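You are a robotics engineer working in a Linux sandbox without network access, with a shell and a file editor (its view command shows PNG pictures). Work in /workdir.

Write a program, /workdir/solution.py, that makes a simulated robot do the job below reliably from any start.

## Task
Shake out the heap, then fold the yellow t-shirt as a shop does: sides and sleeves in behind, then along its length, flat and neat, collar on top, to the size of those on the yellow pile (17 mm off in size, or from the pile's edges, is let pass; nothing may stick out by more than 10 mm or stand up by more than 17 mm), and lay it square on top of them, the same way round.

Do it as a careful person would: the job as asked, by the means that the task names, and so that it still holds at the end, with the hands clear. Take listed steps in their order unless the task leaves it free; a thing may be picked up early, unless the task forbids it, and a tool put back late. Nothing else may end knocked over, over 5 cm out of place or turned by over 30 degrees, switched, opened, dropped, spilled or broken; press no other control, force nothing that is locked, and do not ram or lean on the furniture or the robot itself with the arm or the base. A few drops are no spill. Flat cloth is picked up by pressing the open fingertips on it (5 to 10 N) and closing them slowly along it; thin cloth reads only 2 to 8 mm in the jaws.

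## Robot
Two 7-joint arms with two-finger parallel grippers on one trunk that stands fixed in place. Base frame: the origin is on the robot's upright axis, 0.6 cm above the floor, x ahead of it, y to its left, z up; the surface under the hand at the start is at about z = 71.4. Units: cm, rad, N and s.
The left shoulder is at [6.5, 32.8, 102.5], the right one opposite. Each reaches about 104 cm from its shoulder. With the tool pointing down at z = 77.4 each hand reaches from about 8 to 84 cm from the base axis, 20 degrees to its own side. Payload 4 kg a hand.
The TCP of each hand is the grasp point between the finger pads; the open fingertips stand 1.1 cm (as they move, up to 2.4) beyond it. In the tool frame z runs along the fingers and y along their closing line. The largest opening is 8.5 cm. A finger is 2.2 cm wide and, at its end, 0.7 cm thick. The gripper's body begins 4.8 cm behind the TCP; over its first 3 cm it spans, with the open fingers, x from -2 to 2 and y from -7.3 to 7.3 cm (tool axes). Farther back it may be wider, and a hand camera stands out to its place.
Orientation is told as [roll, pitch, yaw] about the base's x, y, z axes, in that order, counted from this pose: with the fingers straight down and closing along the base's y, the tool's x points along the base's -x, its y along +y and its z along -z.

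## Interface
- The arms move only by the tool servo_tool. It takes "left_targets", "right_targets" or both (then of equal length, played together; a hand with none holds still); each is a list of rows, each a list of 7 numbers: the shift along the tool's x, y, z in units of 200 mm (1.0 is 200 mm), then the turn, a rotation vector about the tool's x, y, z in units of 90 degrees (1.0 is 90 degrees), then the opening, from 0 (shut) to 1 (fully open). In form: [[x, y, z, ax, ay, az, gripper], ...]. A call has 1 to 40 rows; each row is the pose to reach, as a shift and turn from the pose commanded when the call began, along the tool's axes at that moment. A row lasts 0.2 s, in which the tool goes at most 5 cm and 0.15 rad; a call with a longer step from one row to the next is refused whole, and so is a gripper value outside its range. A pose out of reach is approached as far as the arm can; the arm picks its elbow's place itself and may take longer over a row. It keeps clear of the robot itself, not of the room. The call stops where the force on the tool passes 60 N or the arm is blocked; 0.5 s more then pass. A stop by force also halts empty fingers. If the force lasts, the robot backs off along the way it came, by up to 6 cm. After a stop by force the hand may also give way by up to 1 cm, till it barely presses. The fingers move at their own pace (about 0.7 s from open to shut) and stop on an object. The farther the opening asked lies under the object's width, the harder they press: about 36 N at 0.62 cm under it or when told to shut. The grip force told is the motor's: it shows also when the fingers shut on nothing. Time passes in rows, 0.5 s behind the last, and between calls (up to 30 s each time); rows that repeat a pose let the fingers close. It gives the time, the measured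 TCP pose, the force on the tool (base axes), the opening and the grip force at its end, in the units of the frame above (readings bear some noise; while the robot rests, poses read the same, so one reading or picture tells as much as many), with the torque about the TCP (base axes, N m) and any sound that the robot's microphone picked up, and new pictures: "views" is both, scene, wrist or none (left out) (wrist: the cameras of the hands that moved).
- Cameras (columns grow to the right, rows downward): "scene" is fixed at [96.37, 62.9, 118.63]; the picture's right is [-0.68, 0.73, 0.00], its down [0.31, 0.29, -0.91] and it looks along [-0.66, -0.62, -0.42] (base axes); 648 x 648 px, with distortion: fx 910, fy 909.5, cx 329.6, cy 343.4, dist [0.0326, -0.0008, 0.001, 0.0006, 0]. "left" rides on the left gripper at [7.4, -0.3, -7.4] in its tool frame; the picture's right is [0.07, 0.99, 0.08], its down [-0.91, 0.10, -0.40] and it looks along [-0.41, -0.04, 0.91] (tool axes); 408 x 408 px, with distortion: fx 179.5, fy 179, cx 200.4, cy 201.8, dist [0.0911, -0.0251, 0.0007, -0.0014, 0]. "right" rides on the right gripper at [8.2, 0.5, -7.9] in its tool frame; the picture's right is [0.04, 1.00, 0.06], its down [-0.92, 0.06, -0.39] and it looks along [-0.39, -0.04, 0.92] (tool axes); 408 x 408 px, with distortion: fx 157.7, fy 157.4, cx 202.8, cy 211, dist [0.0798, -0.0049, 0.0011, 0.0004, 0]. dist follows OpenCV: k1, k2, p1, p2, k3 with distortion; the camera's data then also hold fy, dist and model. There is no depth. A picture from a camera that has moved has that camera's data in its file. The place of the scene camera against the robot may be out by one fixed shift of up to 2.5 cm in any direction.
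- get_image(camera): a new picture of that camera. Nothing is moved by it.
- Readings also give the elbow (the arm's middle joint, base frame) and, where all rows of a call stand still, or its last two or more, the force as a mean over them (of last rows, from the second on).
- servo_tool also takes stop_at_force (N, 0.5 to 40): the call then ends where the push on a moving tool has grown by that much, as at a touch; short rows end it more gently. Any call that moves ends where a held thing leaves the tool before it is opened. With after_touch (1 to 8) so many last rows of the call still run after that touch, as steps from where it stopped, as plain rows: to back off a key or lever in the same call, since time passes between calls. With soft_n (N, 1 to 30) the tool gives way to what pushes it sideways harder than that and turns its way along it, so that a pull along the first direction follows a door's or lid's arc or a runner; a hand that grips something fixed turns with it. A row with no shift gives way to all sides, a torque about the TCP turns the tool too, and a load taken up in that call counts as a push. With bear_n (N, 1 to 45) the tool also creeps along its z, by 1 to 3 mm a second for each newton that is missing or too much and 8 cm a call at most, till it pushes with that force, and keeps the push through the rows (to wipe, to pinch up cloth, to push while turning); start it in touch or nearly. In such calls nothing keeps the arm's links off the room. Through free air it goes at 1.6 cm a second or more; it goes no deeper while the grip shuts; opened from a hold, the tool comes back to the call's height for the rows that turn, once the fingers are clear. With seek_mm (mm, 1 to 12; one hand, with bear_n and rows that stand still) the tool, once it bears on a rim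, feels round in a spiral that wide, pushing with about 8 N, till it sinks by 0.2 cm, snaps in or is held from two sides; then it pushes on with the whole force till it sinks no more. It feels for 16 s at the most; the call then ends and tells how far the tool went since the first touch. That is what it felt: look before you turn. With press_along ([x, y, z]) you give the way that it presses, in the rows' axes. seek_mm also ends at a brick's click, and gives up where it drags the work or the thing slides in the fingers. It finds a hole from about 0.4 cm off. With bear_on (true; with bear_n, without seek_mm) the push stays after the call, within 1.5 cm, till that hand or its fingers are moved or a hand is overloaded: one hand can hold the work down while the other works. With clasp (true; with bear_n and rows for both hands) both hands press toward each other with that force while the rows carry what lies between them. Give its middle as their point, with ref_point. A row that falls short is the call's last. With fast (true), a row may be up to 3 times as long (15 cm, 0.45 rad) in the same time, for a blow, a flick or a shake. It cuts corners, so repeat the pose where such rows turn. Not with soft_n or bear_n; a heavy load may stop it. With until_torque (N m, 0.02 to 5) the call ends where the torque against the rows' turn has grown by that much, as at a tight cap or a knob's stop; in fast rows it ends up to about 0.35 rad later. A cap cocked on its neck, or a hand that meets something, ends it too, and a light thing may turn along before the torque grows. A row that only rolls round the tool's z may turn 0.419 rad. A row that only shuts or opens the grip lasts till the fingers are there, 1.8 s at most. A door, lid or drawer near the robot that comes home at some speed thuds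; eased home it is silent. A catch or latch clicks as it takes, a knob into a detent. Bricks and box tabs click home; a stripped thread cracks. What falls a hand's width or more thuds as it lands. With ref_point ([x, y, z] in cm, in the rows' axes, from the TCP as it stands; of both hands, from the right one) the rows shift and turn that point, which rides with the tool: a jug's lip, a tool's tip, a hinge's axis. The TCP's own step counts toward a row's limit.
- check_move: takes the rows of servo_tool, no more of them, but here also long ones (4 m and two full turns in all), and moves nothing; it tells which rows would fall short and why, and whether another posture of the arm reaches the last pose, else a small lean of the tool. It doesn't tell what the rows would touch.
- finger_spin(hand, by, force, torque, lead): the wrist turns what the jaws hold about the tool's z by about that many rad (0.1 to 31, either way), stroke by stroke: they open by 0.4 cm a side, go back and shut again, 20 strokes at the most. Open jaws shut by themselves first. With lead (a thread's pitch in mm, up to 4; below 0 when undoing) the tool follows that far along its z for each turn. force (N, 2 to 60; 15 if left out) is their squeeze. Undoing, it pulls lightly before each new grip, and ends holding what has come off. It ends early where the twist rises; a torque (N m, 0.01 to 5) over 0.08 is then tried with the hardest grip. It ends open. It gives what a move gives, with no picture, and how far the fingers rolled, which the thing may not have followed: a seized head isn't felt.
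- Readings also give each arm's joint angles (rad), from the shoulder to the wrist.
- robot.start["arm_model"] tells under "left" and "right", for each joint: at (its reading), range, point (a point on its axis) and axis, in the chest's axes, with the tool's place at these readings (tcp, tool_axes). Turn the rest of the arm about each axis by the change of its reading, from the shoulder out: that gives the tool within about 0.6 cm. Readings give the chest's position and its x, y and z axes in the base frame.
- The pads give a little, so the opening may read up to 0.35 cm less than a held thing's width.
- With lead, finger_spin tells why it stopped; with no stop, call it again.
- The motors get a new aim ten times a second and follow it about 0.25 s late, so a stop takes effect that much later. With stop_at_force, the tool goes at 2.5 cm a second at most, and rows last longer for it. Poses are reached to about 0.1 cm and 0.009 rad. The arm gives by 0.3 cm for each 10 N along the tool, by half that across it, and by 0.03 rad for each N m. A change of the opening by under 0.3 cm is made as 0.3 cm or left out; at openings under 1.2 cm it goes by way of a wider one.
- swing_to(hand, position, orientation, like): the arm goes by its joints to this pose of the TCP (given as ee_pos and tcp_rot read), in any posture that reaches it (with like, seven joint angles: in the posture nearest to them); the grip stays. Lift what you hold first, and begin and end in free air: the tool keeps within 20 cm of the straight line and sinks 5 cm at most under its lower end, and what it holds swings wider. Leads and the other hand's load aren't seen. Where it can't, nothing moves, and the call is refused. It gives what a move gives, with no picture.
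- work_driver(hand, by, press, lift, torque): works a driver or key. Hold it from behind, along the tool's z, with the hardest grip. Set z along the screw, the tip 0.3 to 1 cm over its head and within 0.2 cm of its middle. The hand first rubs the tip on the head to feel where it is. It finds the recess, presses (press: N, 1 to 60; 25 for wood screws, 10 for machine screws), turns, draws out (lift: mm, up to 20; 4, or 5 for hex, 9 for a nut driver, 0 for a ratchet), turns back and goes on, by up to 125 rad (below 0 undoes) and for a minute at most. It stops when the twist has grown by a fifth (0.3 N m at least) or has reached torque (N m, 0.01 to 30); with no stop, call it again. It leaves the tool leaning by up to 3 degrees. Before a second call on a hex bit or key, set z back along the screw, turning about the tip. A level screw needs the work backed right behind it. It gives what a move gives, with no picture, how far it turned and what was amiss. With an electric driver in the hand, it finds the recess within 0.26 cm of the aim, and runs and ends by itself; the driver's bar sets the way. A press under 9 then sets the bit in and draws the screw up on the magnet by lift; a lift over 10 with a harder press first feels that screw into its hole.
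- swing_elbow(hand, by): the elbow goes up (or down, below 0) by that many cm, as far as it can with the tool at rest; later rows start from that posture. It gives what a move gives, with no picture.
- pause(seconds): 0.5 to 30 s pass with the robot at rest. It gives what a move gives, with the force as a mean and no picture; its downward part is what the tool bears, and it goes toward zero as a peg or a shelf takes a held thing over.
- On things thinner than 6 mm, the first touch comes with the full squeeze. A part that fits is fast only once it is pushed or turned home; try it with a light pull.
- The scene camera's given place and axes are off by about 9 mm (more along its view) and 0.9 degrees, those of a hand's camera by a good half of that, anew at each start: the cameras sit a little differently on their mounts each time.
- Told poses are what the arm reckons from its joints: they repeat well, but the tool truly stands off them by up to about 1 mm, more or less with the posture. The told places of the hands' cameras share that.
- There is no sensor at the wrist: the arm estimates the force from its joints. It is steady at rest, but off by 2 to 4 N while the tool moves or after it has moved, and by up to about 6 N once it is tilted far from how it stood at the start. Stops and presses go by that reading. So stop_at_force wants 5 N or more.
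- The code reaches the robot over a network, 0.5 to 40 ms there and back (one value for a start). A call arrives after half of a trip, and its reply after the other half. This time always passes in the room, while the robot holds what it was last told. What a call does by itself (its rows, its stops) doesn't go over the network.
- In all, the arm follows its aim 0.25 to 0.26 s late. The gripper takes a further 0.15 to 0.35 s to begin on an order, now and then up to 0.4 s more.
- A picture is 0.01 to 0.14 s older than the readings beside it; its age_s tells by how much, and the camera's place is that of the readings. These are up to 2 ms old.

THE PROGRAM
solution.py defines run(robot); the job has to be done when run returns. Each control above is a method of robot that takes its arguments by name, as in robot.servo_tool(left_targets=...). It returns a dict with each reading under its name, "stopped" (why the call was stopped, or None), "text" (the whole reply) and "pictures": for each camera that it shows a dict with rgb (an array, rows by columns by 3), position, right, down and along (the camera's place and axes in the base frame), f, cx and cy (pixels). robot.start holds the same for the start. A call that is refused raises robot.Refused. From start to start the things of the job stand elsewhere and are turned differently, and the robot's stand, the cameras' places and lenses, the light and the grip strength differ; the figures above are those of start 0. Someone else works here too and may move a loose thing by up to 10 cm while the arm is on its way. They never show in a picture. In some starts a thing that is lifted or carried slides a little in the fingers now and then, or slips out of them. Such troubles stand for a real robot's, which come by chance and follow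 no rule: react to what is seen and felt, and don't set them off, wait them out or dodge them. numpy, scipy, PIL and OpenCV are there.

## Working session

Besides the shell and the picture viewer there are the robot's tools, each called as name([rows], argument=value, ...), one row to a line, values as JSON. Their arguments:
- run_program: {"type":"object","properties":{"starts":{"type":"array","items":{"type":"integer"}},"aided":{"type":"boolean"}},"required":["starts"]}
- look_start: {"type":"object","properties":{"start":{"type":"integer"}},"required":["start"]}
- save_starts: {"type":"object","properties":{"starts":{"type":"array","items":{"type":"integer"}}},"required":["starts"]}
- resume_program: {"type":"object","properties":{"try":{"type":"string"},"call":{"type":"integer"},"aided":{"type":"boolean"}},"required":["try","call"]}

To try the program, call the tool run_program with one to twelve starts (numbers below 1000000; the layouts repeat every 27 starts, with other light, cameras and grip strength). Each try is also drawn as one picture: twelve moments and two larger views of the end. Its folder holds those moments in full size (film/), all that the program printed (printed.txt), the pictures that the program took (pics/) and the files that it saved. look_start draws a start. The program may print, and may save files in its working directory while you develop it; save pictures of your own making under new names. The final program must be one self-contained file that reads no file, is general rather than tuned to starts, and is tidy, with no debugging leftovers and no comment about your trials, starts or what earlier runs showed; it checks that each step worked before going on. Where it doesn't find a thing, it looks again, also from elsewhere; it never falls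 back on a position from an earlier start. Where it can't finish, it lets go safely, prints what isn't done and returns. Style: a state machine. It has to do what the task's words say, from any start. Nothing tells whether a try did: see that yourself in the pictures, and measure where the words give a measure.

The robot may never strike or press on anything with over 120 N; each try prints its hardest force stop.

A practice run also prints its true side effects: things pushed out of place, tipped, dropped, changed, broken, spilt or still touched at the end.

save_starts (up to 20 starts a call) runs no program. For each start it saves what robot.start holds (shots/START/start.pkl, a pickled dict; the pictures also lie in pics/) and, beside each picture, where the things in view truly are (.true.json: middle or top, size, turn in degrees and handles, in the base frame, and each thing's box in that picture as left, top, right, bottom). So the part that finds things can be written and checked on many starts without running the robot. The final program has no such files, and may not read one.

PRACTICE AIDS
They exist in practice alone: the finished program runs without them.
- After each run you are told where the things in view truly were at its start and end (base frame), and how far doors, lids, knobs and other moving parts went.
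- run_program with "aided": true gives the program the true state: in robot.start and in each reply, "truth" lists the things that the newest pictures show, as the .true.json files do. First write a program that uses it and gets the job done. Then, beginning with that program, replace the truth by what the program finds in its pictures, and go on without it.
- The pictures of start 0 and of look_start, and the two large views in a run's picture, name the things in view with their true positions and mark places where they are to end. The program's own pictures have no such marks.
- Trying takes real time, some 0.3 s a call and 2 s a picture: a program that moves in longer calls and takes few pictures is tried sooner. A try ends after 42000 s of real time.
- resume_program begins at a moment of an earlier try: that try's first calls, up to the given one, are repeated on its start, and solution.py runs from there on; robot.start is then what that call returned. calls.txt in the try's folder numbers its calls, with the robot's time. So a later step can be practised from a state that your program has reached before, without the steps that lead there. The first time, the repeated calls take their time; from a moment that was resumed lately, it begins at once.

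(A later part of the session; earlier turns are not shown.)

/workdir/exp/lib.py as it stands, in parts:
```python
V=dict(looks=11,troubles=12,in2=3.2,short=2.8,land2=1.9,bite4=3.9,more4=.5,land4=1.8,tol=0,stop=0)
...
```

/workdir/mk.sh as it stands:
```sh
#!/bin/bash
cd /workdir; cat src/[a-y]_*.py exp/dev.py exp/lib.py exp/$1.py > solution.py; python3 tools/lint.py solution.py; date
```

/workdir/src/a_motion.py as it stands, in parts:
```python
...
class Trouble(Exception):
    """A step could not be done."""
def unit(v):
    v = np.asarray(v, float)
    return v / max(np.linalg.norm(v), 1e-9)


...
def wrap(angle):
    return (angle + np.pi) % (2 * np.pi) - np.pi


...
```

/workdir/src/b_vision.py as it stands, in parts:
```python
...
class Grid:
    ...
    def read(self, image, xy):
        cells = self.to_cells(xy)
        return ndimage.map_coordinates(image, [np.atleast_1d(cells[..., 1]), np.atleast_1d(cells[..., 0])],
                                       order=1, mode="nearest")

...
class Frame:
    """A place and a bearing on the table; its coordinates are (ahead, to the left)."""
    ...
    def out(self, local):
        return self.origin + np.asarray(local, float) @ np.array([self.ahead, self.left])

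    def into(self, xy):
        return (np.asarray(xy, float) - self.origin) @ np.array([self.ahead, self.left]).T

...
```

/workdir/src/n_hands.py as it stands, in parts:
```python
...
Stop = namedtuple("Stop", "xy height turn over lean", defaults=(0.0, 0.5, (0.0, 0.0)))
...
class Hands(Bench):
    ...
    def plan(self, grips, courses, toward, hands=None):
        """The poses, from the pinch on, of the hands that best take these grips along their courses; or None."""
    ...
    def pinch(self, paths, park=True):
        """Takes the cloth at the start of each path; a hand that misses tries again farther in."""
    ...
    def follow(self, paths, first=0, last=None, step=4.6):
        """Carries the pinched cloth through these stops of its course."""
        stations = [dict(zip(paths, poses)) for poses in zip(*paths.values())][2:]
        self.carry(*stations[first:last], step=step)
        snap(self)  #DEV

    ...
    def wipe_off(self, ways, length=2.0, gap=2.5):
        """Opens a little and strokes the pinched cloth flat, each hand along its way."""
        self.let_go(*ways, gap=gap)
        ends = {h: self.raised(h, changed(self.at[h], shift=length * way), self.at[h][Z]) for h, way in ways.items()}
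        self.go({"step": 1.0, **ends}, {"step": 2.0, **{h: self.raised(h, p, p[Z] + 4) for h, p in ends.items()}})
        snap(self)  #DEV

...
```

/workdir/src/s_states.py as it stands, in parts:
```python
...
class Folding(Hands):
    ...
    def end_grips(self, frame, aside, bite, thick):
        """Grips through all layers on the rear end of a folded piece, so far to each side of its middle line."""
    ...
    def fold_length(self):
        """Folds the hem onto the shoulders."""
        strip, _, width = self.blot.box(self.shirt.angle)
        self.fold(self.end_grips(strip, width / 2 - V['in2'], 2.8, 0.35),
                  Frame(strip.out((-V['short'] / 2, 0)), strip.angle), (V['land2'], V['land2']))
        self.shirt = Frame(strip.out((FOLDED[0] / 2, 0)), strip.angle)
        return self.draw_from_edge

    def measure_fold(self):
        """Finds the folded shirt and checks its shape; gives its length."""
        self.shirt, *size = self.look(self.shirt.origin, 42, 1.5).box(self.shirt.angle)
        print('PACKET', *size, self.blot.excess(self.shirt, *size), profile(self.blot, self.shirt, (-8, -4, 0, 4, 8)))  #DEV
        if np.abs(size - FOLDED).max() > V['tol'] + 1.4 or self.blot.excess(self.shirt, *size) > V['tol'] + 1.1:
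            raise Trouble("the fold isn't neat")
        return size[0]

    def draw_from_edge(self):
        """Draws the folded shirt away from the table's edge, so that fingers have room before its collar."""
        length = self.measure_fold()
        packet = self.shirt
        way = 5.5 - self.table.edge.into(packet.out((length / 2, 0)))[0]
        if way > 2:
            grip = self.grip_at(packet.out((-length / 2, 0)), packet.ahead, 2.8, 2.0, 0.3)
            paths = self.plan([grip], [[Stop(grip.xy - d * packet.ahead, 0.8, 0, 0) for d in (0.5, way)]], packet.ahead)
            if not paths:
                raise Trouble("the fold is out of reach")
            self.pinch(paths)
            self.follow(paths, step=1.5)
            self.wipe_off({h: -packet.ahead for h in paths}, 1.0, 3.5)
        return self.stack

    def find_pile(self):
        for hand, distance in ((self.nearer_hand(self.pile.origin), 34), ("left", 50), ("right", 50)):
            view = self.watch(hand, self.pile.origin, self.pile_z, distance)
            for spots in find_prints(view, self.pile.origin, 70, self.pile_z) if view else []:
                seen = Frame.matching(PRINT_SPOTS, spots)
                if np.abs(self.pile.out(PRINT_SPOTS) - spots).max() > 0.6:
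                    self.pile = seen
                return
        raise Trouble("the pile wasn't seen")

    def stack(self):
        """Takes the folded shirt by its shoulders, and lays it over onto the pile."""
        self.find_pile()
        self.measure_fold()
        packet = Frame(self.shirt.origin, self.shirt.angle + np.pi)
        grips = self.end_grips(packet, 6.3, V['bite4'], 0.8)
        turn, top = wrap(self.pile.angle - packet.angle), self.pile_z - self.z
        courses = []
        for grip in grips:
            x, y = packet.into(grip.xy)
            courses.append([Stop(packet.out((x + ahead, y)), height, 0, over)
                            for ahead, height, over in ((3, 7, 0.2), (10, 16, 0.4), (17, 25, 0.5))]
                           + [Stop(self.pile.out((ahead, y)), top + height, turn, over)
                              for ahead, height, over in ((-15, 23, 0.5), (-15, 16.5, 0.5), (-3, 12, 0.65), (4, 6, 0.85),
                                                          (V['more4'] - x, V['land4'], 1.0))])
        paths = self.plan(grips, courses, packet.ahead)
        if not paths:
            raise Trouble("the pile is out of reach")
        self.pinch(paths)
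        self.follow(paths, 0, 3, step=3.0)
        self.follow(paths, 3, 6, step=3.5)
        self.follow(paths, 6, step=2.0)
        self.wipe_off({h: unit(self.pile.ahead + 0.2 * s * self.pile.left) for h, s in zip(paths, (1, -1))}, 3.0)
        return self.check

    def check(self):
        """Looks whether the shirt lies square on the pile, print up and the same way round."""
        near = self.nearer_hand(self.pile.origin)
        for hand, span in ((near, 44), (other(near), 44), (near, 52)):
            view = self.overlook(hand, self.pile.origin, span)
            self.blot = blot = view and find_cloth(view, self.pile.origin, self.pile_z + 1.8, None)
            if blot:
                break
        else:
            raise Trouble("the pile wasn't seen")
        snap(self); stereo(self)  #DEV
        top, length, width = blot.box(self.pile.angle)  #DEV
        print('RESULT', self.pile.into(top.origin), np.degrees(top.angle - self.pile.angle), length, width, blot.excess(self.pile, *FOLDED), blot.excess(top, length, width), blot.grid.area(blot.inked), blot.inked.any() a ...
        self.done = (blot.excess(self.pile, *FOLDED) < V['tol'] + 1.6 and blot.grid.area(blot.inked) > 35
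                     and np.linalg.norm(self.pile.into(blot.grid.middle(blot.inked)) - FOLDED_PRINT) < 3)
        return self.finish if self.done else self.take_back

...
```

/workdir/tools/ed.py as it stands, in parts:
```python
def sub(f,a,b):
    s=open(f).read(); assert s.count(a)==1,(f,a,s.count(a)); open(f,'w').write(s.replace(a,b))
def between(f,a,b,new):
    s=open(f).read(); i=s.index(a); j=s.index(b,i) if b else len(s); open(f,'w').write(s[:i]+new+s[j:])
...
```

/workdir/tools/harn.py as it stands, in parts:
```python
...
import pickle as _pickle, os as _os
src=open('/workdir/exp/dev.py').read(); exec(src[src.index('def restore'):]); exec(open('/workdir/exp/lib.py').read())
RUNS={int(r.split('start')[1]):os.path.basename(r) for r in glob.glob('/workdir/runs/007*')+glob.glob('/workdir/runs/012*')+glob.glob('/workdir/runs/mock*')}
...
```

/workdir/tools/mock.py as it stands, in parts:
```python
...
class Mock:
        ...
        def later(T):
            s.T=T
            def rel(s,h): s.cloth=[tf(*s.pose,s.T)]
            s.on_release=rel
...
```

```bash
cd /workdir && cat src/b_vision.py src/c_shirt.py
```

```text
# ---------------------------------------------------------------- seeing

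INNER_SLOPE = 0.6        # of a hand camera's last ray, against the tool's axis, that passes the fingers
RED = 0.55               # log(red / green) over the table's that parts the print's red from the cloth


class Eye:
    """What has been learnt about one hand's camera."""

    def __init__(self):
        self.mount = np.zeros(6)            # shift and turn from the told place, in its own axes
        self.table_tint = np.zeros(2)       # log(red / green), log(green / blue)
        self.cloth_tint = 0.85              # log(green / blue) of the cloth over the table's
        self.outer_slope = 0.4              # of its last ray on the side away from the fingers


class View:
    """A picture of a hand's camera, with the camera's place."""

    def __init__(self, picture, eye, tool_axes):
        self.rgb = np.asarray(picture["rgb"])
        self.eye = eye
        self.tool_axes = tool_axes
        self.told = (np.array(picture["position"], float),
                     np.array([picture["right"], picture["down"], picture["along"]], float).T)
        self.matrix = np.array([[picture["f"], 0, picture["cx"]],
                                [0, picture.get("fy", picture["f"]), picture["cy"]], [0, 0, 1]], float)
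        self.dist = np.array(picture.get("dist", np.zeros(5)), float)
        self.logs = np.log(cv2.GaussianBlur(self.rgb.astype(np.float32), (0, 0), 0.7) + 4)
        self.remount(eye.mount)

    def remount(self, mount):
        position, axes = self.told
        self.position = position + axes @ mount[:3]
        self.axes = axes @ cv2.Rodrigues(mount[3:])[0]

    def pixels(self, points):
        """Where points of the base frame show; far outside the picture if they don't."""
        local = (points - self.position.astype(points.dtype)) @ self.axes.astype(points.dtype)
        depth = np.maximum(local[..., 2], 0.1)
        x, y = local[..., 0] / depth, local[..., 1] / depth
        k1, k2, p1, p2, k3 = self.dist.tolist()
        r2 = np.minimum(x * x + y * y, 4.0)
        gain = 1 + r2 * (k1 + r2 * (k2 + r2 * k3))
        (fx, _, cx), (_, fy, cy) = self.matrix[:2].tolist()
        u = fx * (x * gain + 2 * p1 * x * y + p2 * (r2 + 2 * x * x)) + cx
        v = fy * (y * gain + 2 * p2 * x * y + p1 * (r2 + 2 * y * y)) + cy
        return np.stack([np.where(r2 < 3.0, u, -1000), v], -1)

    def clear(self):
        """The part of the picture that the hand itself doesn't hide."""
        ray = self.tool_axes @ [-INNER_SLOPE, 0, 1]
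        mask = np.zeros(self.rgb.shape[:2], np.float32)
        mask[2:int(self.pixels(self.position + ray)[1]), 2:-2] = 1
        return mask

    def outer_slope(self):
        slopes = np.arange(0.1, 0.8, 0.01)
        rows = self.pixels(self.position + np.c_[slopes, 0 * slopes, 0 * slopes + 1] @ self.tool_axes.T)[:, 1]
        return slopes[np.argmin(np.abs(rows - 12))]

    def tints(self):
        """How much redder and how much yellower than the table each pixel is."""
        red, green, blue = np.moveaxis(self.logs, -1, 0)
        redder, yellower = self.eye.table_tint.tolist()
        return red - green - redder, green - blue - yellower

    def yellowness(self):
        """About 1 on the cloth and 0 on the table."""
        redder, yellower = self.tints()
        share = (1 - np.exp(-yellower)) / float(1 - np.exp(-self.eye.cloth_tint))
        hue = (redder < np.minimum(0.7 * yellower, RED)) & (redder > -0.12)
        return np.where(hue, share, np.minimum(share, 0)).astype(np.float32)

    def redness(self):
        return (self.tints()[0] > RED).astype(np.float32)

    def bareness(self):
        """1 where the picture is smooth and has the table's colour."""
        redder, yellower = (cv2.GaussianBlur(t, (0, 0), 1.5) for t in self.tints())
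        rough = ndimage.gaussian_gradient_magnitude(self.logs[..., 2], 1.2)
        return ((np.abs(redder) < 0.07) & (np.abs(yellower) < 0.15) & (rough < 0.035)).astype(np.float32)


class Grid:
    """A map of a level rectangle seen from above; its rows run against the way `up`."""

    def __init__(self, centre, size, cell, up=0.0):
        self.cell = cell
        self.shape = (int(size[0] / cell), int(size[1] / cell))
        self.steps = -cell * np.array([across(heading(up)), heading(up)])
        self.corner = np.asarray(centre[:2]) - np.array(self.shape[::-1]) / 2 @ self.steps
        rows, cols = np.indices(self.shape)
        self.points = self.to_xy(np.stack([cols, rows], -1)).astype(np.float32)

    def to_xy(self, cells):
        return self.corner + np.asarray(cells, float) @ self.steps

    def to_cells(self, xy):
        return (np.asarray(xy) - self.corner) @ self.steps.T / self.cell ** 2

    def draw(self, view, z, *images):
        """Images of the view, laid on the level z."""
        uv = view.pixels(np.dstack([self.points, np.full(self.shape, z, np.float32)])).astype(np.float32)
        return [cv2.remap(image, uv, None, cv2.INTER_LINEAR) for image in images]

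    def read(self, image, xy):
        cells = self.to_cells(xy)
        return ndimage.map_coordinates(image, [np.atleast_1d(cells[..., 1]), np.atleast_1d(cells[..., 0])],
                                       order=1, mode="nearest")

    def fill(self, polygon):
        corners = np.round(16 * self.to_cells(polygon)).astype(np.int32)
        return cv2.fillPoly(np.zeros(self.shape, np.uint8), [corners], 1, shift=4) > 0

    def depth(self, mask):
        """How far inside the mask each cell lies; below 0 outside."""
        inside = cv2.distanceTransform(mask.astype(np.uint8), cv2.DIST_L2, 5)
        outside = cv2.distanceTransform((~mask).astype(np.uint8), cv2.DIST_L2, 5)
        return self.cell * np.clip(np.where(mask, inside - 0.5, 0.5 - outside), -1e4, 1e4)

    def grown(self, mask, by):
        return self.depth(mask) > -by

    def area(self, mask):
        return np.count_nonzero(mask) * self.cell ** 2

    def patches(self, mask, least):
        """The connected parts of the mask with at least that area, largest first."""
        _, labels, stats, _ = cv2.connectedComponentsWithStats(mask.astype(np.uint8), connectivity=4)
        areas = stats[1:, cv2.CC_STAT_AREA] * self.cell ** 2
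        return [labels == k + 1 for k in np.argsort(-areas) if areas[k] >= least]

    def middle(self, mask):
        return self.points[mask].mean(0, dtype=float)

    def outline(self, mask):
        contours = cv2.findContours(mask.astype(np.uint8), cv2.RETR_EXTERNAL, cv2.CHAIN_APPROX_NONE)[0]
        return self.to_xy(max(contours, key=len)[:, 0])

    def hull(self, mask):
        return self.to_xy(cv2.convexHull(cv2.findNonZero(mask.astype(np.uint8)))[:, 0])


class Frame:
    """A place and a bearing on the table; its coordinates are (ahead, to the left)."""

    def __init__(self, origin, angle):
        self.origin, self.angle = np.array(origin[:2], float), float(angle)
        self.ahead = heading(angle)
        self.left = across(self.ahead)

    def out(self, local):
        return self.origin + np.asarray(local, float) @ np.array([self.ahead, self.left])

    def into(self, xy):
        return (np.asarray(xy, float) - self.origin) @ np.array([self.ahead, self.left]).T

    @staticmethod
    def matching(local, xy):
        """The frame that brings the local points nearest to the seen ones."""
        a, b = local - local.mean(0), xy - xy.mean(0)
        angle = np.arctan2((a[:, 0] * b[:, 1] - a[:, 1] * b[:, 0]).sum(), (a * b).sum())
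        return Frame(xy.mean(0) - Frame((0, 0), angle).out(local.mean(0)), angle)


# The print's white spots (small hub, window, large hub) from a folded shirt's middle, collar ahead.
PRINT_SPOTS = np.array([[-6.1, -3.6], [-0.5, 2.35], [-5.0, 3.0]])


def find_prints(view, centre, span, z):
    """The white spots of each whole print that lies flat on the level z."""
    grid = Grid(centre, (span, span), max(0.15, span / 600))
    yellow, red, blue = grid.draw(view, z, view.yellowness(), view.redness(), view.rgb[..., 2].astype(np.float32))
    found = []
    for cloth in grid.patches(yellow > 0.5, 150):
        inner = grid.fill(grid.outline(cloth)) & ~cloth
        if grid.area(inner) < 25 or grid.area(inner & (red > 0.5)) < 3:
            continue
        white = inner & (blue > 0.4 * np.median(blue[cloth]) + 0.6 * np.percentile(blue[inner], 95))
        spots = np.array([grid.middle(s) for s in grid.patches(white, 0.3)[:3]])
        if len(spots) < 3:
            continue
        spots = spots[np.argsort(np.linalg.norm(np.roll(spots, 1, 0) - np.roll(spots, 2, 0), axis=1))]
        if np.abs(Frame.matching(PRINT_SPOTS, spots).out(PRINT_SPOTS) - spots).max() < 0.8:
            found.append(spots)
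    return found


def learn_colours(view, pile, z):
    """Takes the tints of table and cloth for the view's camera from the pile and its surroundings."""
    grid = Grid(pile.origin, (44, 44), 0.4)
    logs, clear = grid.draw(view, z, view.logs, view.clear())
    depth = grid.depth(grid.fill(pile.out(rectangle(21, 18))))
    tints = -np.diff(logs, axis=2)
    ring, top = (clear > 0.99) & (depth < -4) & (depth > -8), (clear > 0.99) & (depth > 1) & (depth < 3)
    if grid.area(ring) > 100 and grid.area(top) > 30:
        view.eye.table_tint = np.median(tints[ring], 0)
        view.eye.cloth_tint = float(np.median(tints[top][:, 1]) - view.eye.table_tint[1])


Sighting = namedtuple("Sighting", "view spots pixels")


def calibrate(sightings, z, felt_z=None):
    """Fits the cameras' mounts and the spots' place to the sightings; gives the spots and their height."""
    eyes = list(dict.fromkeys(s.view.eye for s in sightings))
    spread = np.tile([0.4, 0.4, 0.8, 0.008, 0.008, 0.008], len(eyes))

    def misfit(x):
        points = np.c_[x[:6].reshape(3, 2), [x[6]] * 3]
        errors = [x[7:] / spread, [(x[6] - z) / 2 if felt_z is None else (x[6] - felt_z) / 0.1]]
        for view, _, pixels in sightings:
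            view.remount(x[7:].reshape(-1, 6)[eyes.index(view.eye)])
            errors.append((view.pixels(points) - pixels).ravel() / 0.3)
        return np.concatenate(errors)

    guess = np.r_[np.median([s.spots for s in sightings], 0).ravel(), z, 0 * spread]
    fit = optimize.least_squares(misfit, guess, loss="soft_l1", max_nfev=80)
    if np.abs(fit.fun).max() > 8:
        return None
    for eye, mount in zip(eyes, fit.x[7:].reshape(-1, 6)):
        eye.mount = mount
    return fit.x[:6].reshape(3, 2), float(fit.x[6])


class Table:
    """The table's top round the shirt: where it is bare, and its near edge."""

    def __init__(self, views, heap, z):
        self.grid = grid = Grid(heap, (130, 130), 0.5)
        near = np.linalg.norm(grid.points - heap, axis=2)
        bare, cloth = np.zeros(grid.shape, bool), np.zeros(grid.shape, bool)
        for view in views:
            smooth, yellow = grid.draw(view, z, view.bareness() * view.clear(), view.yellowness())
            for patch in grid.patches(grid.grown(smooth > 0.5, -0.7), 500):
                if near[patch].min() < 20:
                    bare |= grid.grown(patch, 1.2)
            for patch in grid.patches(yellow > 0.6, 80):
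                if near[patch].min() < 5:
                    cloth |= grid.fill(grid.hull(patch))
        if grid.area(bare) < 1000:
            raise Trouble("the table round the shirt wasn't seen")
        hull = grid.hull(bare)
        self.top = grid.depth(grid.fill(hull))
        free = (bare | grid.grown(cloth, 3.5)) & (self.top > 0)
        self.free = ~np.any(grid.patches(~free, 8), 0)
        self.room = grid.depth(self.free)
        self.edge = self.near_edge(grid.outline(self.top > 0), grid.depth(bare), heap)
        self.clear = grid.depth(self.free | (self.edge.into(grid.points)[..., 0] < 2.5))

    def off_things(self, xy):
        """How far these places lie from the other things."""
        return self.grid.read(self.clear, xy)

    def near_edge(self, rim, bare_depth, heap):
        """A frame on the edge that faces the robot, pointing across the table."""
        rim = rim[self.grid.read(bare_depth, rim) > -0.8]
        best = (0, None)
        for angle in angle_of(heap) + np.radians(np.arange(-60, 60, 1.0)):
            offsets = rim @ heading(angle)
            on = offsets < offsets.min() + 1.5
            best = max(best, (on.sum(), on), key=lambda b: b[0])
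        points = rim[best[1]]
        ahead = np.linalg.svd(points - points.mean(0), full_matrices=False)[2][1]
        ahead *= np.sign(ahead @ (heap - points.mean(0)))
        return Frame(heap - ((heap - points.mean(0)) @ ahead) * ahead, angle_of(ahead))


def find_heap(views, pile, z):
    """The middle of the largest yellow patch that lies on bare table and isn't the pile, or None."""
    grid = Grid((60, 0), (110, 190), 0.5)
    best = (0, None)
    for view in views:
        yellow, bare = grid.draw(view, z + 3, view.yellowness() * view.clear(), view.bareness())
        yellow[grid.fill(pile.out(rectangle(27, 23)))] = 0
        for patch in grid.patches(yellow > 0.7, 80):
            ring = grid.grown(patch, 6) & ~grid.grown(patch, 3)
            if bare[ring].mean() > 0.35:
                best = max(best, (grid.area(patch), grid.middle(patch)), key=lambda b: b[0])
    return best[1]


def find_cloth(view, centre, z, hidden):
    """The largest yellow silhouette on the level z, without the box whose corners are given; or None."""
    grid = Grid(centre, (84, 84), 0.2)
    yellow, red, green = grid.draw(view, z, view.yellowness(), view.redness(), view.logs[..., 1])
    if hidden is not None:
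        rays = hidden - view.position
        shadow = view.position[:2] + rays[:, :2] * (z - view.position[2]) / rays[:, 2:]
        yellow[grid.fill(cv2.convexHull(shadow.astype(np.float32))[:, 0])] = 0
    patches = grid.patches(yellow > 0.55, 30)
    if not patches:
        return None
    mask = grid.fill(grid.outline(patches[0]))
    inked = np.zeros_like(mask)
    for hole in grid.patches(grid.grown(grid.grown(mask, 6), -6) & ~patches[0], 0.5):
        if grid.area(hole & (red > 0.5)) > max(0.3, 0.08 * grid.area(hole)):
            inked |= hole
    return Blot(grid, mask | inked, inked, inked & (red < 0.1) & (green < np.median(green[mask]) - 0.5))


# ---------------------------------------------------------------- the shirt's shape

# Its frame has the origin at the hem's middle and the collar ahead.
HEM, ARMPIT, CUFF, SLEEVE, SHOULDER, COLLAR, NECK = HALF_SHIRT = np.array(
    [[0, 15.85], [25.8, 15.85], [25.0, 20.2], [32.6, 24.5], [40.0, 13.4], [43.5, 5.2], [42.4, 2.0]])
MIRROR = np.array([1, -1])
SHIRT = np.r_[HALF_SHIRT, HALF_SHIRT[::-1] * MIRROR]


def dotted(polygon, spacing):
    """Evenly spaced points round a closed polygon."""
    ring = np.r_[polygon, polygon[:1]]
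    way = np.r_[0, np.cumsum(np.linalg.norm(np.diff(ring, axis=0), axis=1))]
    marks = np.linspace(0, way[-1], int(way[-1] / spacing), endpoint=False)
    return np.c_[np.interp(marks, way, ring[:, 0]), np.interp(marks, way, ring[:, 1])]


RIM = dotted(SHIRT, 0.7)
LOWER_RIM = RIM[RIM[:, 0] < 19]
BODY_RIM = RIM[(np.abs(RIM[:, 1]) < 16) & (RIM[:, 0] > 4)]
CREASE = np.array([[0.0, 8.7], [40.0, 9.5]])        # narrower below, so that the hem stays hidden


class Blot:
    """The cloth's silhouette on the table, with what shows of its print and of the print's dark wheels."""

    def __init__(self, grid, mask, inked, wheels):
        self.grid, self.mask, self.inked, self.wheels = grid, mask, inked, wheels
        self.depth = grid.depth(mask)
        self.outline = grid.outline(mask)
        self.middle, self.area = grid.middle(mask), grid.area(mask)

    def inside(self, xy):
        return self.grid.read(self.depth, xy).astype(float)

    def fit(self, rim, guess):
        """The frame near the guess that lays the most of these rim points on the outline."""
        x = np.r_[guess.origin, guess.angle]
        for scale in (1.5, 0.3):
            x = optimize.least_squares(lambda x: self.inside(Frame(x, x[2]).out(rim)), x, loss="cauchy",
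                                       f_scale=scale, jac=lambda x: self.slopes(rim, x), max_nfev=30).x
        return Frame(x, x[2])

    def slopes(self, rim, x):
        xy = Frame(x, x[2]).out(rim)
        gx, gy = ((self.inside(xy + d) - self.inside(xy - d)) / 0.8 for d in 0.4 * np.eye(2))
        return np.c_[gx, gy, gy * (xy[:, 0] - x[0]) - gx * (xy[:, 1] - x[1])]

    def agreement(self, rim, frame, within=1.0):
        return float(np.mean(np.abs(self.inside(frame.out(rim))) < within))

    def flank(self, frame, line):
        """The ends of a line that runs along the frame, moved sideways onto the outline."""
        x, y = frame.into(self.outline).T
        on = (x > line[0, 0] + 3) & (x < line[1, 0] - 3) & (y * line[0, 1] > 0)
        return np.c_[line[:, 0], np.polyval(np.polyfit(x[on], y[on], 1), line[:, 0])]

    def excess(self, frame, length, width):
        """How far the cloth reaches beyond a rectangle round the frame's origin."""
        return float((np.abs(frame.into(self.outline)) - (length / 2, width / 2)).max())

    def inward(self, xy):
        """The way from a point of the outline into the cloth."""
        near = self.mask & (np.linalg.norm(self.grid.points - xy.astype(np.float32), axis=2) < 3.5)
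        return unit(self.grid.middle(near) - xy)

    def tips(self, widest):
        """Corners of the outline with at most that angle, sharpest first."""
        disc = cv2.getStructuringElement(cv2.MORPH_ELLIPSE, (int(7 / self.grid.cell) | 1,) * 2).astype(np.float32)
        cover = cv2.filter2D(self.mask.astype(np.float32), -1, disc / disc.sum())
        angles = 2 * np.pi * self.grid.read(cover, self.outline)
        found = []
        for xy in self.outline[np.argsort(angles)][:np.count_nonzero(angles < widest)]:
            if all(np.linalg.norm(xy - tip) > 5 for tip in found):
                found.append(xy)
        return found

    def farthest(self, way, near, within):
        """The point of the outline near a place that lies farthest along a way."""
        off = np.linalg.norm(self.outline - near, axis=1)
        points = self.outline[off <= max(within, off.min())]
        return points[np.argmax(points @ way)]

    def as_flat(self):
        """The frame of the flat shirt that fits best."""
        frames = [self.fit(RIM, Frame(self.middle - 22 * heading(a), a)) for a in np.radians(np.arange(0, 360, 30))]
        return max(frames, key=lambda f: self.agreement(RIM, f))

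    def hem(self):
        """(agreement, frame) of the best place for the shirt's lower part."""
        frames = [self.as_flat()] if self.area > 1250 else []
        for a, b in permutations(self.tips(2.4), 2):
            frame = Frame((a + b) / 2, angle_of(a - b) - np.pi / 2)
            if 26 < np.linalg.norm(a - b) < 36 and abs(self.inside(frame.origin)[0]) < 2.5 \
                    and self.inside(frame.out((6, 0)))[0] > 3:
                frames.append(self.fit(LOWER_RIM, frame))
        return max([(0.0, None)] + [(self.agreement(LOWER_RIM, f, 1.3), f) for f in frames], key=lambda f: f[0])

    def corner(self, frame, local):
        """(tip, way inward) of the square corner near a place of the frame, whose middle line runs through the cloth."""
        outward = unit(np.sign(local - frame.into(self.middle) * [1, 0]) @ np.array([frame.ahead, frame.left]))
        near = frame.out(local)
        points = self.outline[np.argsort(np.linalg.norm(self.outline - near, axis=1))[:int(7 / self.grid.cell)]]
        reach = points @ outward
        tip = points[reach > reach.max() - 0.5].mean(0)
        return tip + (reach.max() - tip @ outward) * outward, -outward

    def box(self, angle):
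        """(frame on the middle, length, width) of a nearly rectangular silhouette that lies about that way."""
        for _ in range(3):
            frame = Frame(self.middle, angle)
            x, y = frame.into(self.outline).T
            flank = (x > x.min() + 0.15 * np.ptp(x)) & (x < x.max() - 0.15 * np.ptp(x))
            left, right = (np.polyfit(x[flank & side], y[flank & side], 1) for side in (y > 0, y < 0))
            slope, offset = (left + right) / 2
            angle += np.arctan(slope)
        return Frame(frame.out(((x.min() + x.max()) / 2, offset)), angle), np.ptp(x), left[1] - right[1]
```

```bash
cd /workdir && cat exp/dev.py exp/lib.py exp/f2.py tools/ed.py tools/mock.py; ls tools; ls; ls runs 2>/dev/null | tail -30
```

```text
import time as _time, pickle as _pickle
np.set_printoptions(precision=2, suppress=True, linewidth=160)
import builtins as _b, traceback as _tb
_LOG=None
def print(*a,**k):
    global _LOG
    if _LOG is None: _LOG=open('log.txt','w')
    k['file']=_LOG; k['flush']=True; _b.print(*a,**k)
class Spy:
    """development wrapper: logs calls and keeps pictures"""
    def __init__(s, robot):
        s._r=robot; s.start=robot.start; s.Refused=robot.Refused; s.n=0; s.t0=_time.time(); s.last=robot.start; s.truth=None
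        if 'left_ee_pos' not in s.start:
            o=s.pause(seconds=.5); s.start={**s.start,**o}
        s._truth(s.start)
    def _truth(s,o):
        for t in o.get('truth') or []:
            if t['name']=='yellow t-shirt': s.truth=t; return t
    def __getattr__(s,name):
        f=getattr(s._r,name)
        def call(**kw):
            try: o=f(**kw)
            except s.Refused as e:
                print(f'   #{s.n}+ {name} REFUSED {e}',flush=True); raise
            s.n+=1
            extra={k:v for k,v in kw.items() if not k.endswith('targets') and k not in('like','orientation','position')}
            n=[k[0]+str(len(v)) for k,v in kw.items() if k.endswith('targets')]
            line=f"   #{s.n} {name} {' '.join(n)} {extra or ''} t={o.get('time','')} real={_time.time()-s.t0:.0f}"
            if 'left_ee_pos' in o:
                s.last=o
                for h in HANDS:
                    if h+'_targets' in kw or kw.get('hand')==h or name=='pause':
                        line+=f" | {h[0]} {o[h+'_ee_pos']} F{o[h+'_contact_force']} o={o[h+'_opening']}"
            odd=[l for l in o['text'].split('\n') if not l.startswith(('time','left_','right_','chest','taken')) and 'joints allow' not in l]
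            print(line,*[l[:230] for l in odd],flush=True)
            if o.get('pictures'):
                t=s._truth(o)
                if t: print('      truth',t['own_corners'],'neck',t['neck'],'open',t['lies_open'],'top',t['top_z'],{k:v for k,v in t.items() if k not in('name','centre','corners','top_z','own_corners','lies_open','neck','box')} or '')
                _pickle.dump({'pictures':o['pictures'],'truth':o.get('truth'),'state':{k:v for k,v in s.last.items() if k not in('pictures','truth')}},open(f'c{s.n:03d}.pkl','wb'))
            return o
        return call
def run(robot):
    try: main(robot)
    except Exception as e:
        print(_tb.format_exc()); _b.print('EXC',repr(e)[:150])
        if type(robot).__name__=='Mock': raise

import os as _os
def start_number():
    d=_os.getcwd(); return int(d.rsplit('start',1)[1]) if 'start' in d else int(_os.environ['START'])
def restore(b,run):
    S=_pickle.load(open(f'/workdir/runs/{run}/survey.pkl','rb'))
    for h in HANDS: vars(b.eye[h]).update(S['eye'][h])
    b.z,b.pile_z,b.centre=S['z'],S['pile_z'],S['centre']; b.pile=Frame(S['pile']['origin'],S['pile']['angle'])
    t=b.table=object.__new__(Table); t.grid=Grid(S['heap'],(130,130),.5); t.top,t.room=S['top'],S['room']; t.free=t.room>0; t.edge=Frame(S['edge']['origin'],S['edge']['angle'])

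V=dict(looks=11,troubles=12,in2=3.2,short=2.8,land2=1.9,bite4=3.9,more4=.5,land4=1.8,tol=0,stop=0)
def stereo(b,xy=None):
    if is_mock(b): return
    xy=b.pile.origin if xy is None else xy; h=b.nearer_hand(xy); o=b.eye[h].outer_slope
    for a in(.22,-.22): b.watch(h,xy,b.pile_z+2,30/(o+.6),0,((o-.6)/2,a))
def is_mock(b): return type(b.robot._r).__name__=='Mock'
def snap(b):
    if not is_mock(b): b.robot.get_image(camera='scene')
def profile(B,F,xs):
    o=F.into(B.outline); return [(x,round(float(o[abs(o[:,0]-x)<1,1].min()),1),round(float(o[abs(o[:,0]-x)<1,1].max()),1)) for x in xs if (abs(o[:,0]-x)<1).any()]
def save_survey(b,heap):
    E=b.table.edge
    print('centre',b.centre,E.into(b.centre),'z',b.z,'pile',b.pile.origin,np.degrees(b.pile.angle),b.pile_z,'place',E.into(b.place.origin),np.degrees(wrap(b.place.angle-np.pi-E.angle)))
    _pickle.dump(dict(z=b.z,pile_z=b.pile_z,pile=vars(b.pile),centre=b.centre,eye={h:vars(e) for h,e in b.eye.items()},edge=vars(E),heap=heap,top=b.table.top,room=b.table.room),open('survey.pkl','wb'))
def mark(b,state):
    print('STATE',state.__name__,b.robot.n)
    if state.__name__=='fold_first_side' and V['stop']: V['troubles']=0
    _pickle.dump(dict(state=state.__name__,shirt=b.shirt and (b.shirt.origin,b.shirt.angle),laid=b.laid,shaken=b.shaken,face_up=b.face_up),open(f's{b.robot.n:03d}.pkl','wb'))
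    if is_mock(b): b.robot._r.state(b,state.__name__)
def resumed(robot,run,call,sv=None):
    b=Folding(Spy(robot)); restore(b,sv or run); t=b.table
    t.clear=t.grid.depth(t.free|(t.edge.into(t.grid.points)[...,0]<2.5)); b.place=b.choose_place()
    _os.system(f'cp /workdir/runs/{sv or run}/survey.pkl .')
    S=_pickle.load(open(f'/workdir/runs/{run}/s{call:03d}.pkl','rb')) if call else dict(state='sort_out',shirt=None,laid=[],sides=[],shaken=True)
    b.shirt=S['shirt'] and Frame(*S['shirt']); b.laid,b.shaken=S['laid'],S['shaken']; S['state']=S['state'].replace('fold_side','fold_first_side').replace('smooth_sleeves','fold_first_side'); b.face_up=S.get('face_up',True)
    if S['state'] not in('sort_out','stack','check','draw_from_edge'): b.look(None if S['state'] not in('fold_second_side','fold_length') else b.shirt.out((21,0)),height=.9 if S['state']=='fold_length' else .4)
    return b,getattr(b,S['state'])
def main(robot):
    print(" ",V); b=Folding(Spy(robot)); b.work(b.survey); print('DONE',b.done)
def sub(f,a,b):
    s=open(f).read(); assert s.count(a)==1,(f,a,s.count(a)); open(f,'w').write(s.replace(a,b))
def between(f,a,b,new):
    s=open(f).read(); i=s.index(a); j=s.index(b,i) if b else len(s); open(f,'w').write(s[:i]+new+s[j:])
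A,B,C,M,N,S=['/workdir/src/'+n+'.py' for n in 'a_motion b_vision c_shirt m_bench n_hands s_states'.split()]
"""Kinematic stand-in for the robot with a flat drawn scene; only for finding slips in the code."""
import pickle,json,sys,os,runpy,numpy as np,cv2,time
from scipy.spatial.transform import Rotation as Rot
def hd(a): return np.array([np.cos(a),np.sin(a)])
def tf(o,a,P): return np.array(o[:2])+np.array(P,float)@np.array([hd(a),hd(a+np.pi/2)])
def rect(l,w): return np.array([[1,1],[1,-1],[-1,-1],[-1,1]])*[l/2,w/2]
HALF=[(0,0),(0,15.85),(25.8,15.85),(25,20.2),(32.6,24.5),(40,13.4),(43.5,5.2),(42.4,0)]
TEE=np.array(HALF+[(x,-y) for x,y in HALF[-2:0:-1]])-[21.5,0]
class Mock:
    class Refused(Exception): pass
    def __init__(s,start,S):
        s.S=S; s.start=d=pickle.load(open(f'/workdir/shots/{start}/start.pkl','rb'))
        L=json.load(open('/workdir/tools/layouts.json'))[str(start%27)]; s.L=L; s.z=L['z']
        s.p={h:np.array(d[h+'_ee_pos']) for h in('left','right')}; s.R={h:Rot.from_euler('xyz',d[h+'_tcp_rot']).as_matrix()*[-1,1,-1] for h in s.p}; s.g={h:1. for h in s.p}
        s.t=0; s.arm={h:S['Arm'](d['arm_model'][h],np.array(d['chest position'])) for h in s.p}
        s.cloth=[tf(L['heap'],0,[hd(a)*(9+2*np.sin(3*a)) for a in np.arange(0,6.2,.3)])]; s.corners=s.cloth[0][:4]; s.face=None; s.on_release=None; s.rays={}; s.warn=[]
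    def flat(s,o,a,face=False):
        s.cloth=[tf(o,a,TEE)]; s.corners=s.cloth[0][[1,-1,-4,4]]; s.face=(tf(o,a,[9,0]),a) if face else None
    def reply(s,**k):
        o=dict(stopped=None,text='',time=round(s.t,1),pictures={})
        d=s.p['left']-s.p['right']; T=max(0,np.linalg.norm(d)-40)*2*(s.g['left']+s.g['right']<.02)
        for h in s.p:
            o[h+'_ee_pos']=s.p[h].round(2).tolist(); o[h+'_tcp_rot']=Rot.from_matrix(s.R[h]*[-1,1,-1]).as_euler('xyz').round(3).tolist()
            o[h+'_contact_force']=((1 if h=='right' else -1)*T*d/np.linalg.norm(d)).round(1).tolist(); o[h+'_opening']=round(max(.3,s.g[h]*8.5),2); o[h+'_grasp_force']=0; o[h+'_joint angles']=[0]*7
        return o
    def aspose(s,h):
        m=object.__new__(s.S['Motion']); m.reading=s.reply(); m.arm=s.arm; return m,m.measured(h)
    def servo_tool(s,**k):
        R={h:np.array(k[h+'_targets']) for h in s.p if h+'_targets' in k}; n={len(r) for r in R.values()}; assert len(n)==1 and 1<=min(n)<=40
        json.dumps(k); f=3 if k.get('fast') else 1; p0=dict(s.p); R0=dict(s.R)
        for i in range(min(n)):
            for h,r in R.items():
                p=p0[h]+R0[h]@r[i,:3]*20; Q=R0[h]@Rot.from_rotvec(r[i,3:6]*np.pi/2).as_matrix()
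                if np.linalg.norm(p-s.p[h])>5*f or Rot.from_matrix(Q.T@s.R[h]).magnitude()>.15*f or not 0<=r[i,6]<=1: s.p=p0; s.R=R0; s.warn.append('REFUSED step'); raise s.Refused('step too long')
                if s.g[h]<.01 and r[i,6]>.1 and s.on_release: s.on_release(s,h)
                s.p[h],s.R[h],s.g[h]=p,Q,r[i,6]
            P={h:s.aspose(h)[1] for h in s.p}; m=s.aspose('left')[0]; m.at=P
            for h in R:
                q=s.arm[h].joints(P[h]); W=np.linalg.norm(s.p[h]-31*s.R[h][:,2]-s.arm[h].shoulder)
                if (q is None and not 25<W<73.3) or (q is not None and (np.abs(q)>s.arm[h].limits+.02).any()): s.warn.append(f'reach {h} t={s.t:.1f} {P[h].round(2)} {W:.1f} {q}')
                if P[h][2]<s.z-1: s.warn.append(f'low {h} {P[h]}')
            if m.clearance(P)<0: s.warn.append(f'clash t={s.t:.1f} {m.clearance(P):.1f}')
            s.t+=.2
        if 'bear_n' in k:
            for h in R:
                P=s.aspose(h)[1]; dz=s.S['fingertips'](P)[:,2].min()-s.z
                if dz<3: s.p[h]=s.p[h]-s.R[h][:,2]*dz/s.R[h][2,2]
        s.t+=.5; return s.reply()
    def swing_to(s,hand,position,orientation,like=None):
        s.p[hand]=np.array(position); s.R[hand]=Rot.from_euler('xyz',orientation).as_matrix()*[-1,1,-1]; s.t+=5; return s.reply()
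    def pause(s,seconds): s.t+=seconds; return s.reply()
    def get_image(s,camera):
        h=camera; p=dict(s.start['pictures'][h]); R0=Rot.from_euler('xyz',s.start[h+'_tcp_rot']).as_matrix()*[-1,1,-1]; M=s.R[h]@R0.T
        p['position']=s.p[h]+M@(p['position']-s.start[h+'_ee_pos'])
        for a in('right','down','along'): p[a]=M@p[a]
        K=np.array([[p['f'],0,p['cx']],[0,p['fy'],p['cy']],[0,0,1]])
        if h not in s.rays: s.rays[h]=cv2.undistortPoints(np.indices((408,408))[::-1].reshape(2,-1).T[:,None].astype('f8').copy(),K,p['dist']).reshape(408,408,2)
        r=s.rays[h][...,:1]*p['right']+s.rays[h][...,1:]*p['down']+p['along']; L=s.L
        im=np.zeros((408,408,3),'f4')+(150,110,90)
        def layer(z,shapes):
            T=np.zeros((1100,1600,4),'u1')
            for P,c in shapes: cv2.fillPoly(T,[np.round(((np.array(P)+[0,110])*7)[:,::-1]*8).astype('i4')],(*c,255),shift=3)
            X=p['position']+r*((z-p['position'][2])/np.minimum(r[...,2:],-1e-3))
            o=cv2.remap(cv2.blur(T,(3,3)),((X[...,1]+110)*7).astype('f4'),(X[...,0]*7).astype('f4'),cv2.INTER_LINEAR).astype('f4')
            im[:]=im*(1-o[...,3:]/255)+o[...,:3]
        C=lambda c,r:[np.array(c)+r*hd(a) for a in np.arange(0,6.28,.2)]
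        def prt(o,a): return [(tf(o,a,P),c) for P,c in((rect(3.5,4.3)+(-.5,2.35),(190,50,40)),(rect(2.8,6.5)+(-3.7,-2),(190,50,40)),(C((-5,3),2.8),(50,45,40)),(C((-6.1,-3.6),1.9),(50,45,40)),(C((-5,3),1.3),(200,200,195)),(C((-6.1,-3.6),.75),(200,200,195)),(rect(2.1,2.7)+(-.5,2.35),(190,200,210)))]
        Y=(175,140,55); E=L['edge']
        layer(s.z,[(tf(E,E[2],rect(70,124)+(35,0)),(125,125,125)),(tf(L['tray'],E[2],rect(28.4,27.4)),(110,70,55)),(tf(L['tray'],E[2],rect(16,26)+(36,-24)),(220,190,180))])
        layer(s.z+.5,[(P,Y) for P in s.cloth]+(prt(*s.face) if s.face else []))
        pl=L['pile']; layer(s.z+3.7,[(tf(pl,pl[2],rect(21.4,18)),Y)]+prt(pl,pl[2]))
        p['rgb']=np.clip(im+np.random.randn(408,408,3),0,255).astype('u1')
        c3=np.c_[s.corners,[s.z]*4].round(1).tolist()
        return dict(stopped=None,text='taken',pictures={h:p},truth=[dict(name='yellow t-shirt',own_corners=c3,neck=c3[0],lies_open=0,top_z=0,centre=c3[0])])
    def state(s,b,name):
        last=getattr(s,'last',None); s.last=name; s.trace=getattr(s,'trace',[])+[name]; a=s.L['edge'][2]
        tips={h:(s.p[h]+2.4*s.R[h][:,2])[:2] for h in s.p}; mid=(tips['left']+tips['right'])/2
        if last=='spread':
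            T=TEE.copy(); T[:,0]=np.minimum(T[:,0],10); s.cloth=[tf(mid-9*hd(a),a,T)]; s.face=None; s.lifts=0
        if last=='lift_by_hem' and name=='sort_out':
            d=b.laid[0]-b.laid[1]; an=np.arctan2(d[1],d[0])+np.pi/2; mid=(b.laid[0]+b.laid[1])/2
            if hd(an)@(b.centre-mid)<0: an+=np.pi
            s.lifts+=1; s.pose=(mid+19.9*hd(an),an); s.flat(*s.pose,face=s.lifts==1); s.T=TEE.copy()
        def later(T):
            s.T=T
            def rel(s,h): s.cloth=[tf(*s.pose,s.T)]
            s.on_release=rel
        s.on_release=None
        if name.endswith('_side'):
            T=s.T.copy(); k=1 if 'first' in name else -1; T[T[:,1]==13.4*k,0]=20.1; T[:,1]=k*np.minimum(k*T[:,1],9.1); later(T)
            if k>0:
                p0=s.pose
                def rel(s,h): s.pose=(p0[0]+0*hd(p0[1]+np.pi/2),p0[1]); s.cloth=[tf(*s.pose,s.T)]
                s.on_release=rel
        if name=='fold_length':
            T=s.T.copy(); T[:,0]=np.maximum(T[:,0],-.2); later(T)
        if name=='draw_from_edge': later(s.T-[6,0])
        if name=='check': s.cloth=[]
def one(st):
    d=f'/tmp/mock/{st}'; os.system(f'rm -rf {d}'); os.makedirs(d); os.chdir(d); os.environ['START']=str(st)
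    S=runpy.run_path('/workdir/solution.py'); m=Mock(st,S); t0=time.time()
    try: S['run'](m)
    except Exception as e:
        import traceback; m.warn.insert(0,traceback.format_exc()[-330:])
    L=open('log.txt').read().split('\n')
    return ' '.join([str(st),'t=%.0f cpu=%.0f'%(m.t,time.time()-t0),m.trace[-1],str(len(m.trace))]+[l[5:12] if l[0]=='P' else l[5:13] if l[:5]=='SIDE ' else l for l in L if l.startswith(('PLAN','SIDE sl')) or (': ' in l and l[0]!=' ')])[:250]+''.join('\n    '+w[:700] for w in m.warn[::max(1,len(m.warn)//2)][:3])
if __name__=='__main__':
    import multiprocessing as mp
    with mp.Pool(min(os.cpu_count(),8)) as P:
        for r in P.imap(one,list(map(int,sys.argv[1:]))): print(r,flush=True)
big.py
both.py
common.py
diagset.py
ed.py
harn.py
joints.py
kin0.py
layouts.json
lg.sh
lint.py
maps.py
mock.py
mont.py
moved.py
pinches.py
place.py
seq.py
story.py
summ.py
t_ba.py
t_cls.py
t_cls2.py
t_col.py
t_map.py
tipsheet.py
top.py
tops.py
unf.py
wr.py
exp
mk.sh
old
pics
rs.sh
runs
shots
solution.py
src
start0
tools
view
018_start13
018_start14
018_start17
018_start20
018_start21
018_start3
018_start5
018_start6
018_start7
019_start11
019_start15
019_start16
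019_start18
019_start19
019_start22
019_start23
019_start24
019_start25
019_start31
019_start35
019_start36
mock_start10
mock_start13
mock_start17
mock_start19
mock_start22
mock_start24
mock_start25
mock_start6
mock_start7
```

```bash
cd /workdir && cat > /tmp/e1.py <<'E'
exec(open('/workdir/tools/ed.py').read())
between(S,'    def draw_from_edge(self):','    def find_pile(self):','')
sub(S,'        return self.draw_from_edge\n','        return self.stack\n')
between(S,'    def stack(self):','    def check(self):','''    def stack(self):
        """Lifts the folded shirt by its fold, and draws it over the pile's far end onto the pile, front up."""
        self.find_pile()
        self.measure_fold()
        packet, pile = self.shirt, Frame(self.pile.origin, self.pile.angle + np.pi)
        grips = self.end_grips(packet, V['aside4'], V['bite4'], V['thick4'])
        turn, top = wrap(pile.angle - packet.angle), self.pile_z - self.z
        courses = []
        for grip in grips:
            x, y = packet.into(grip.xy)
            courses.append([Stop(packet.out((x + ahead, y)), height, 0, over)
                            for ahead, height, over in V['up4']]
                           + [Stop(pile.out((ahead, y)), top + height, turn, over)
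                              for ahead, height, over in (*V['down4'], (V['more4'] - x, V['land4'], 1.0))])
        paths = self.plan(grips, courses, packet.ahead)
        if not paths:
            raise Trouble("the pile is out of reach")
        self.pinch(paths)
        self.follow(paths, 0, 3, step=3.0)
        self.follow(paths, 3, 6, step=3.5)
        self.follow(paths, 6, step=2.0)
        self.wipe_off({h: unit(pile.ahead + 0.2 * s * pile.left) for h, s in zip(paths, (1, -1))}, 3.0)
        return self.check

''')
sub(S,'''        """Finds the folded shirt and checks its shape; gives its length."""''','''        """Finds the folded shirt and checks its shape."""''')
sub(S,'''        return size[0]
''','')
L='/workdir/exp/lib.py'
sub(L,'bite4=3.9,more4=.5,land4=1.8,','aside4=6.3,bite4=3.0,thick4=.5,more4=.5,land4=1.8,up4=((3, 7, 0.2), (10, 16, 0.4), (17, 25, 0.5)),down4=((-15, 23, 0.5), (-15, 17.5, 0.5), (-3, 12, 0.65), (4, 6, 0.85)),')
sub(L,".replace('smooth_sleeves','fold_first_side')",".replace('smooth_sleeves','fold_first_side').replace('draw_from_edge','stack')")
sub('/workdir/tools/mock.py',"        if name=='draw_from_edge': later(s.T-[6,0])\n","")
E
python3 /tmp/e1.py && ./mk.sh f2 && OMP_NUM_THREADS=1 python3 tools/mock.py $(seq 0 26); grep STATE runs/013_start2/log.txt; ls runs/013_start2 | grep '^s'
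```

```text
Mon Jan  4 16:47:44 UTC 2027
0 t=251 cpu=11 finish 17 0.47 20 1.36 20 1.08 20 1.36 20 1.03 20 1.26 20 1.22 20 0.61 20
1 t=246 cpu=10 finish 17 0.46 20 0.73 20 1.89 20 0.73 20 0.78 20 1.08 20 1.27 20 0.61 20
2 t=255 cpu=10 finish 17 0.46 20 0.52 20 2.29 20 0.52 20 0.48 20 2.04 20 1.51 20 0.58 20
3 t=250 cpu=10 finish 17 0.46 20 0.70 20 1.29 20 0.70 20 0.72 20 1.63 20 1.24 20 0.61 20
4 t=253 cpu=10 finish 17 0.46 20 0.52 20 1.89 20 0.52 20 0.51 20 2.01 20 1.44 20 0.61 20
5 t=250 cpu=10 finish 17 0.46 20 1.01 20 6.66 20 1.01 20 0.49 20 1.01 20 4.72 20 0.80 20
6 t=253 cpu=9 finish 17 0.48 20 0.94 20 2.29 20 0.94 20 0.79 20 1.87 20 1.67 20 0.62 20
7 t=251 cpu=10 finish 17 0.47 20 0.83 20 1.61 20 0.84 20 0.67 20 1.67 20 1.28 20 0.62 20
8 t=255 cpu=9 finish 17 0.47 20 0.59 20 2.17 20 0.59 20 0.54 20 1.87 20 1.64 20 0.59 20
9 t=247 cpu=9 finish 17 0.45 20 0.67 20 0.86 20 0.67 20 0.57 20 1.52 20 1.02 20 0.61 20
10 t=249 cpu=9 finish 17 0.47 20 0.69 20 1.68 20 0.69 20 0.69 20 1.75 20 1.36 20 0.61 20
11 t=251 cpu=10 finish 17 0.45 20 0.59 20 0.92 20 0.59 20 0.59 20 1.92 20 0.94 20 0.60 20
12 t=252 cpu=9 finish 17 0.47 20 0.53 20 2.92 20 0.53 20 0.47 20 1.96 20 2.17 20 0.65 20
13 t=253 cpu=9 finish 17 0.45 20 0.52 20 1.85 20 0.52 20 0.46 20 1.64 20 1.32 20 0.60 20
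14 t=252 cpu=9 finish 17 0.46 20 0.59 20 1.91 20 0.53 20 0.57 20 1.74 20 1.51 20 0.61 20
15 t=255 cpu=9 finish 17 0.46 20 0.51 20 2.70 20 0.52 20 0.39 20 2.00 20 1.65 20 0.58 20
16 t=245 cpu=10 finish 17 0.46 20 0.95 20 0.85 20 0.95 20 0.69 20 1.38 20 0.98 20 0.61 20
17 t=249 cpu=9 finish 17 0.44 20 0.59 20 1.48 20 0.59 20 0.75 20 1.41 20 1.00 20 0.60 20
18 t=250 cpu=9 finish 17 0.46 20 0.51 20 2.18 20 0.51 20 0.44 20 2.02 20 1.47 20 0.60 20
    reach right t=75.2 [56.17 30.81 72.84  0.18  0.29  0.08  1.39] 73.4 None
    reach right t=75.4 [56.17 30.81 72.84  0.18  0.29  0.08  0.3 ] 73.4 None
19 t=253 cpu=9 finish 17 0.46 20 0.91 20 1.62 20 0.91 20 0.64 20 2.16 20 1.43 20 0.62 20
20 t=257 cpu=9 finish 17 0.46 20 0.52 20 2.78 20 0.52 20 0.45 20 1.91 20 1.87 20 0.61 20
21 t=257 cpu=9 finish 17 0.47 20 0.52 20 2.80 20 0.52 20 0.40 20 2.02 20 2.00 20 0.64 20
22 t=248 cpu=9 finish 17 0.44 20 0.52 20 0.89 20 0.52 20 0.48 20 1.49 20 0.96 20 0.60 20
23 t=248 cpu=9 finish 17 0.46 20 1.94 20 1.15 20 1.69 20 0.58 20 1.64 20 1.24 20 0.62 20
24 t=251 cpu=10 finish 17 0.46 20 1.06 20 1.19 20 1.06 20 0.56 20 2.35 20 1.38 20 0.62 20
25 t=251 cpu=9 finish 17 0.47 20 1.58 20 1.17 20 1.58 20 0.77 20 1.58 20 1.34 20 0.62 20
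26 t=250 cpu=9 finish 17 0.46 20 0.77 20 1.37 20 0.76 20 0.84 20 1.04 20 1.25 20 0.65 20
STATE survey 0
STATE sort_out 48
STATE shake_out 52
STATE spread 81
STATE sort_out 92
STATE lift_by_tips 96
STATE spread 101
STATE sort_out 111
STATE lift_by_hem 115
STATE sort_out 128
STATE fold_side 132
STATE fold_side 160
STATE fold_length 176
STATE recover 184
s000.pkl
s048.pkl
s052.pkl
s081.pkl
s092.pkl
s096.pkl
s101.pkl
s111.pkl
s115.pkl
s128.pkl
s132.pkl
s160.pkl
s176.pkl
s184.pkl
solution.py
survey.pkl
```

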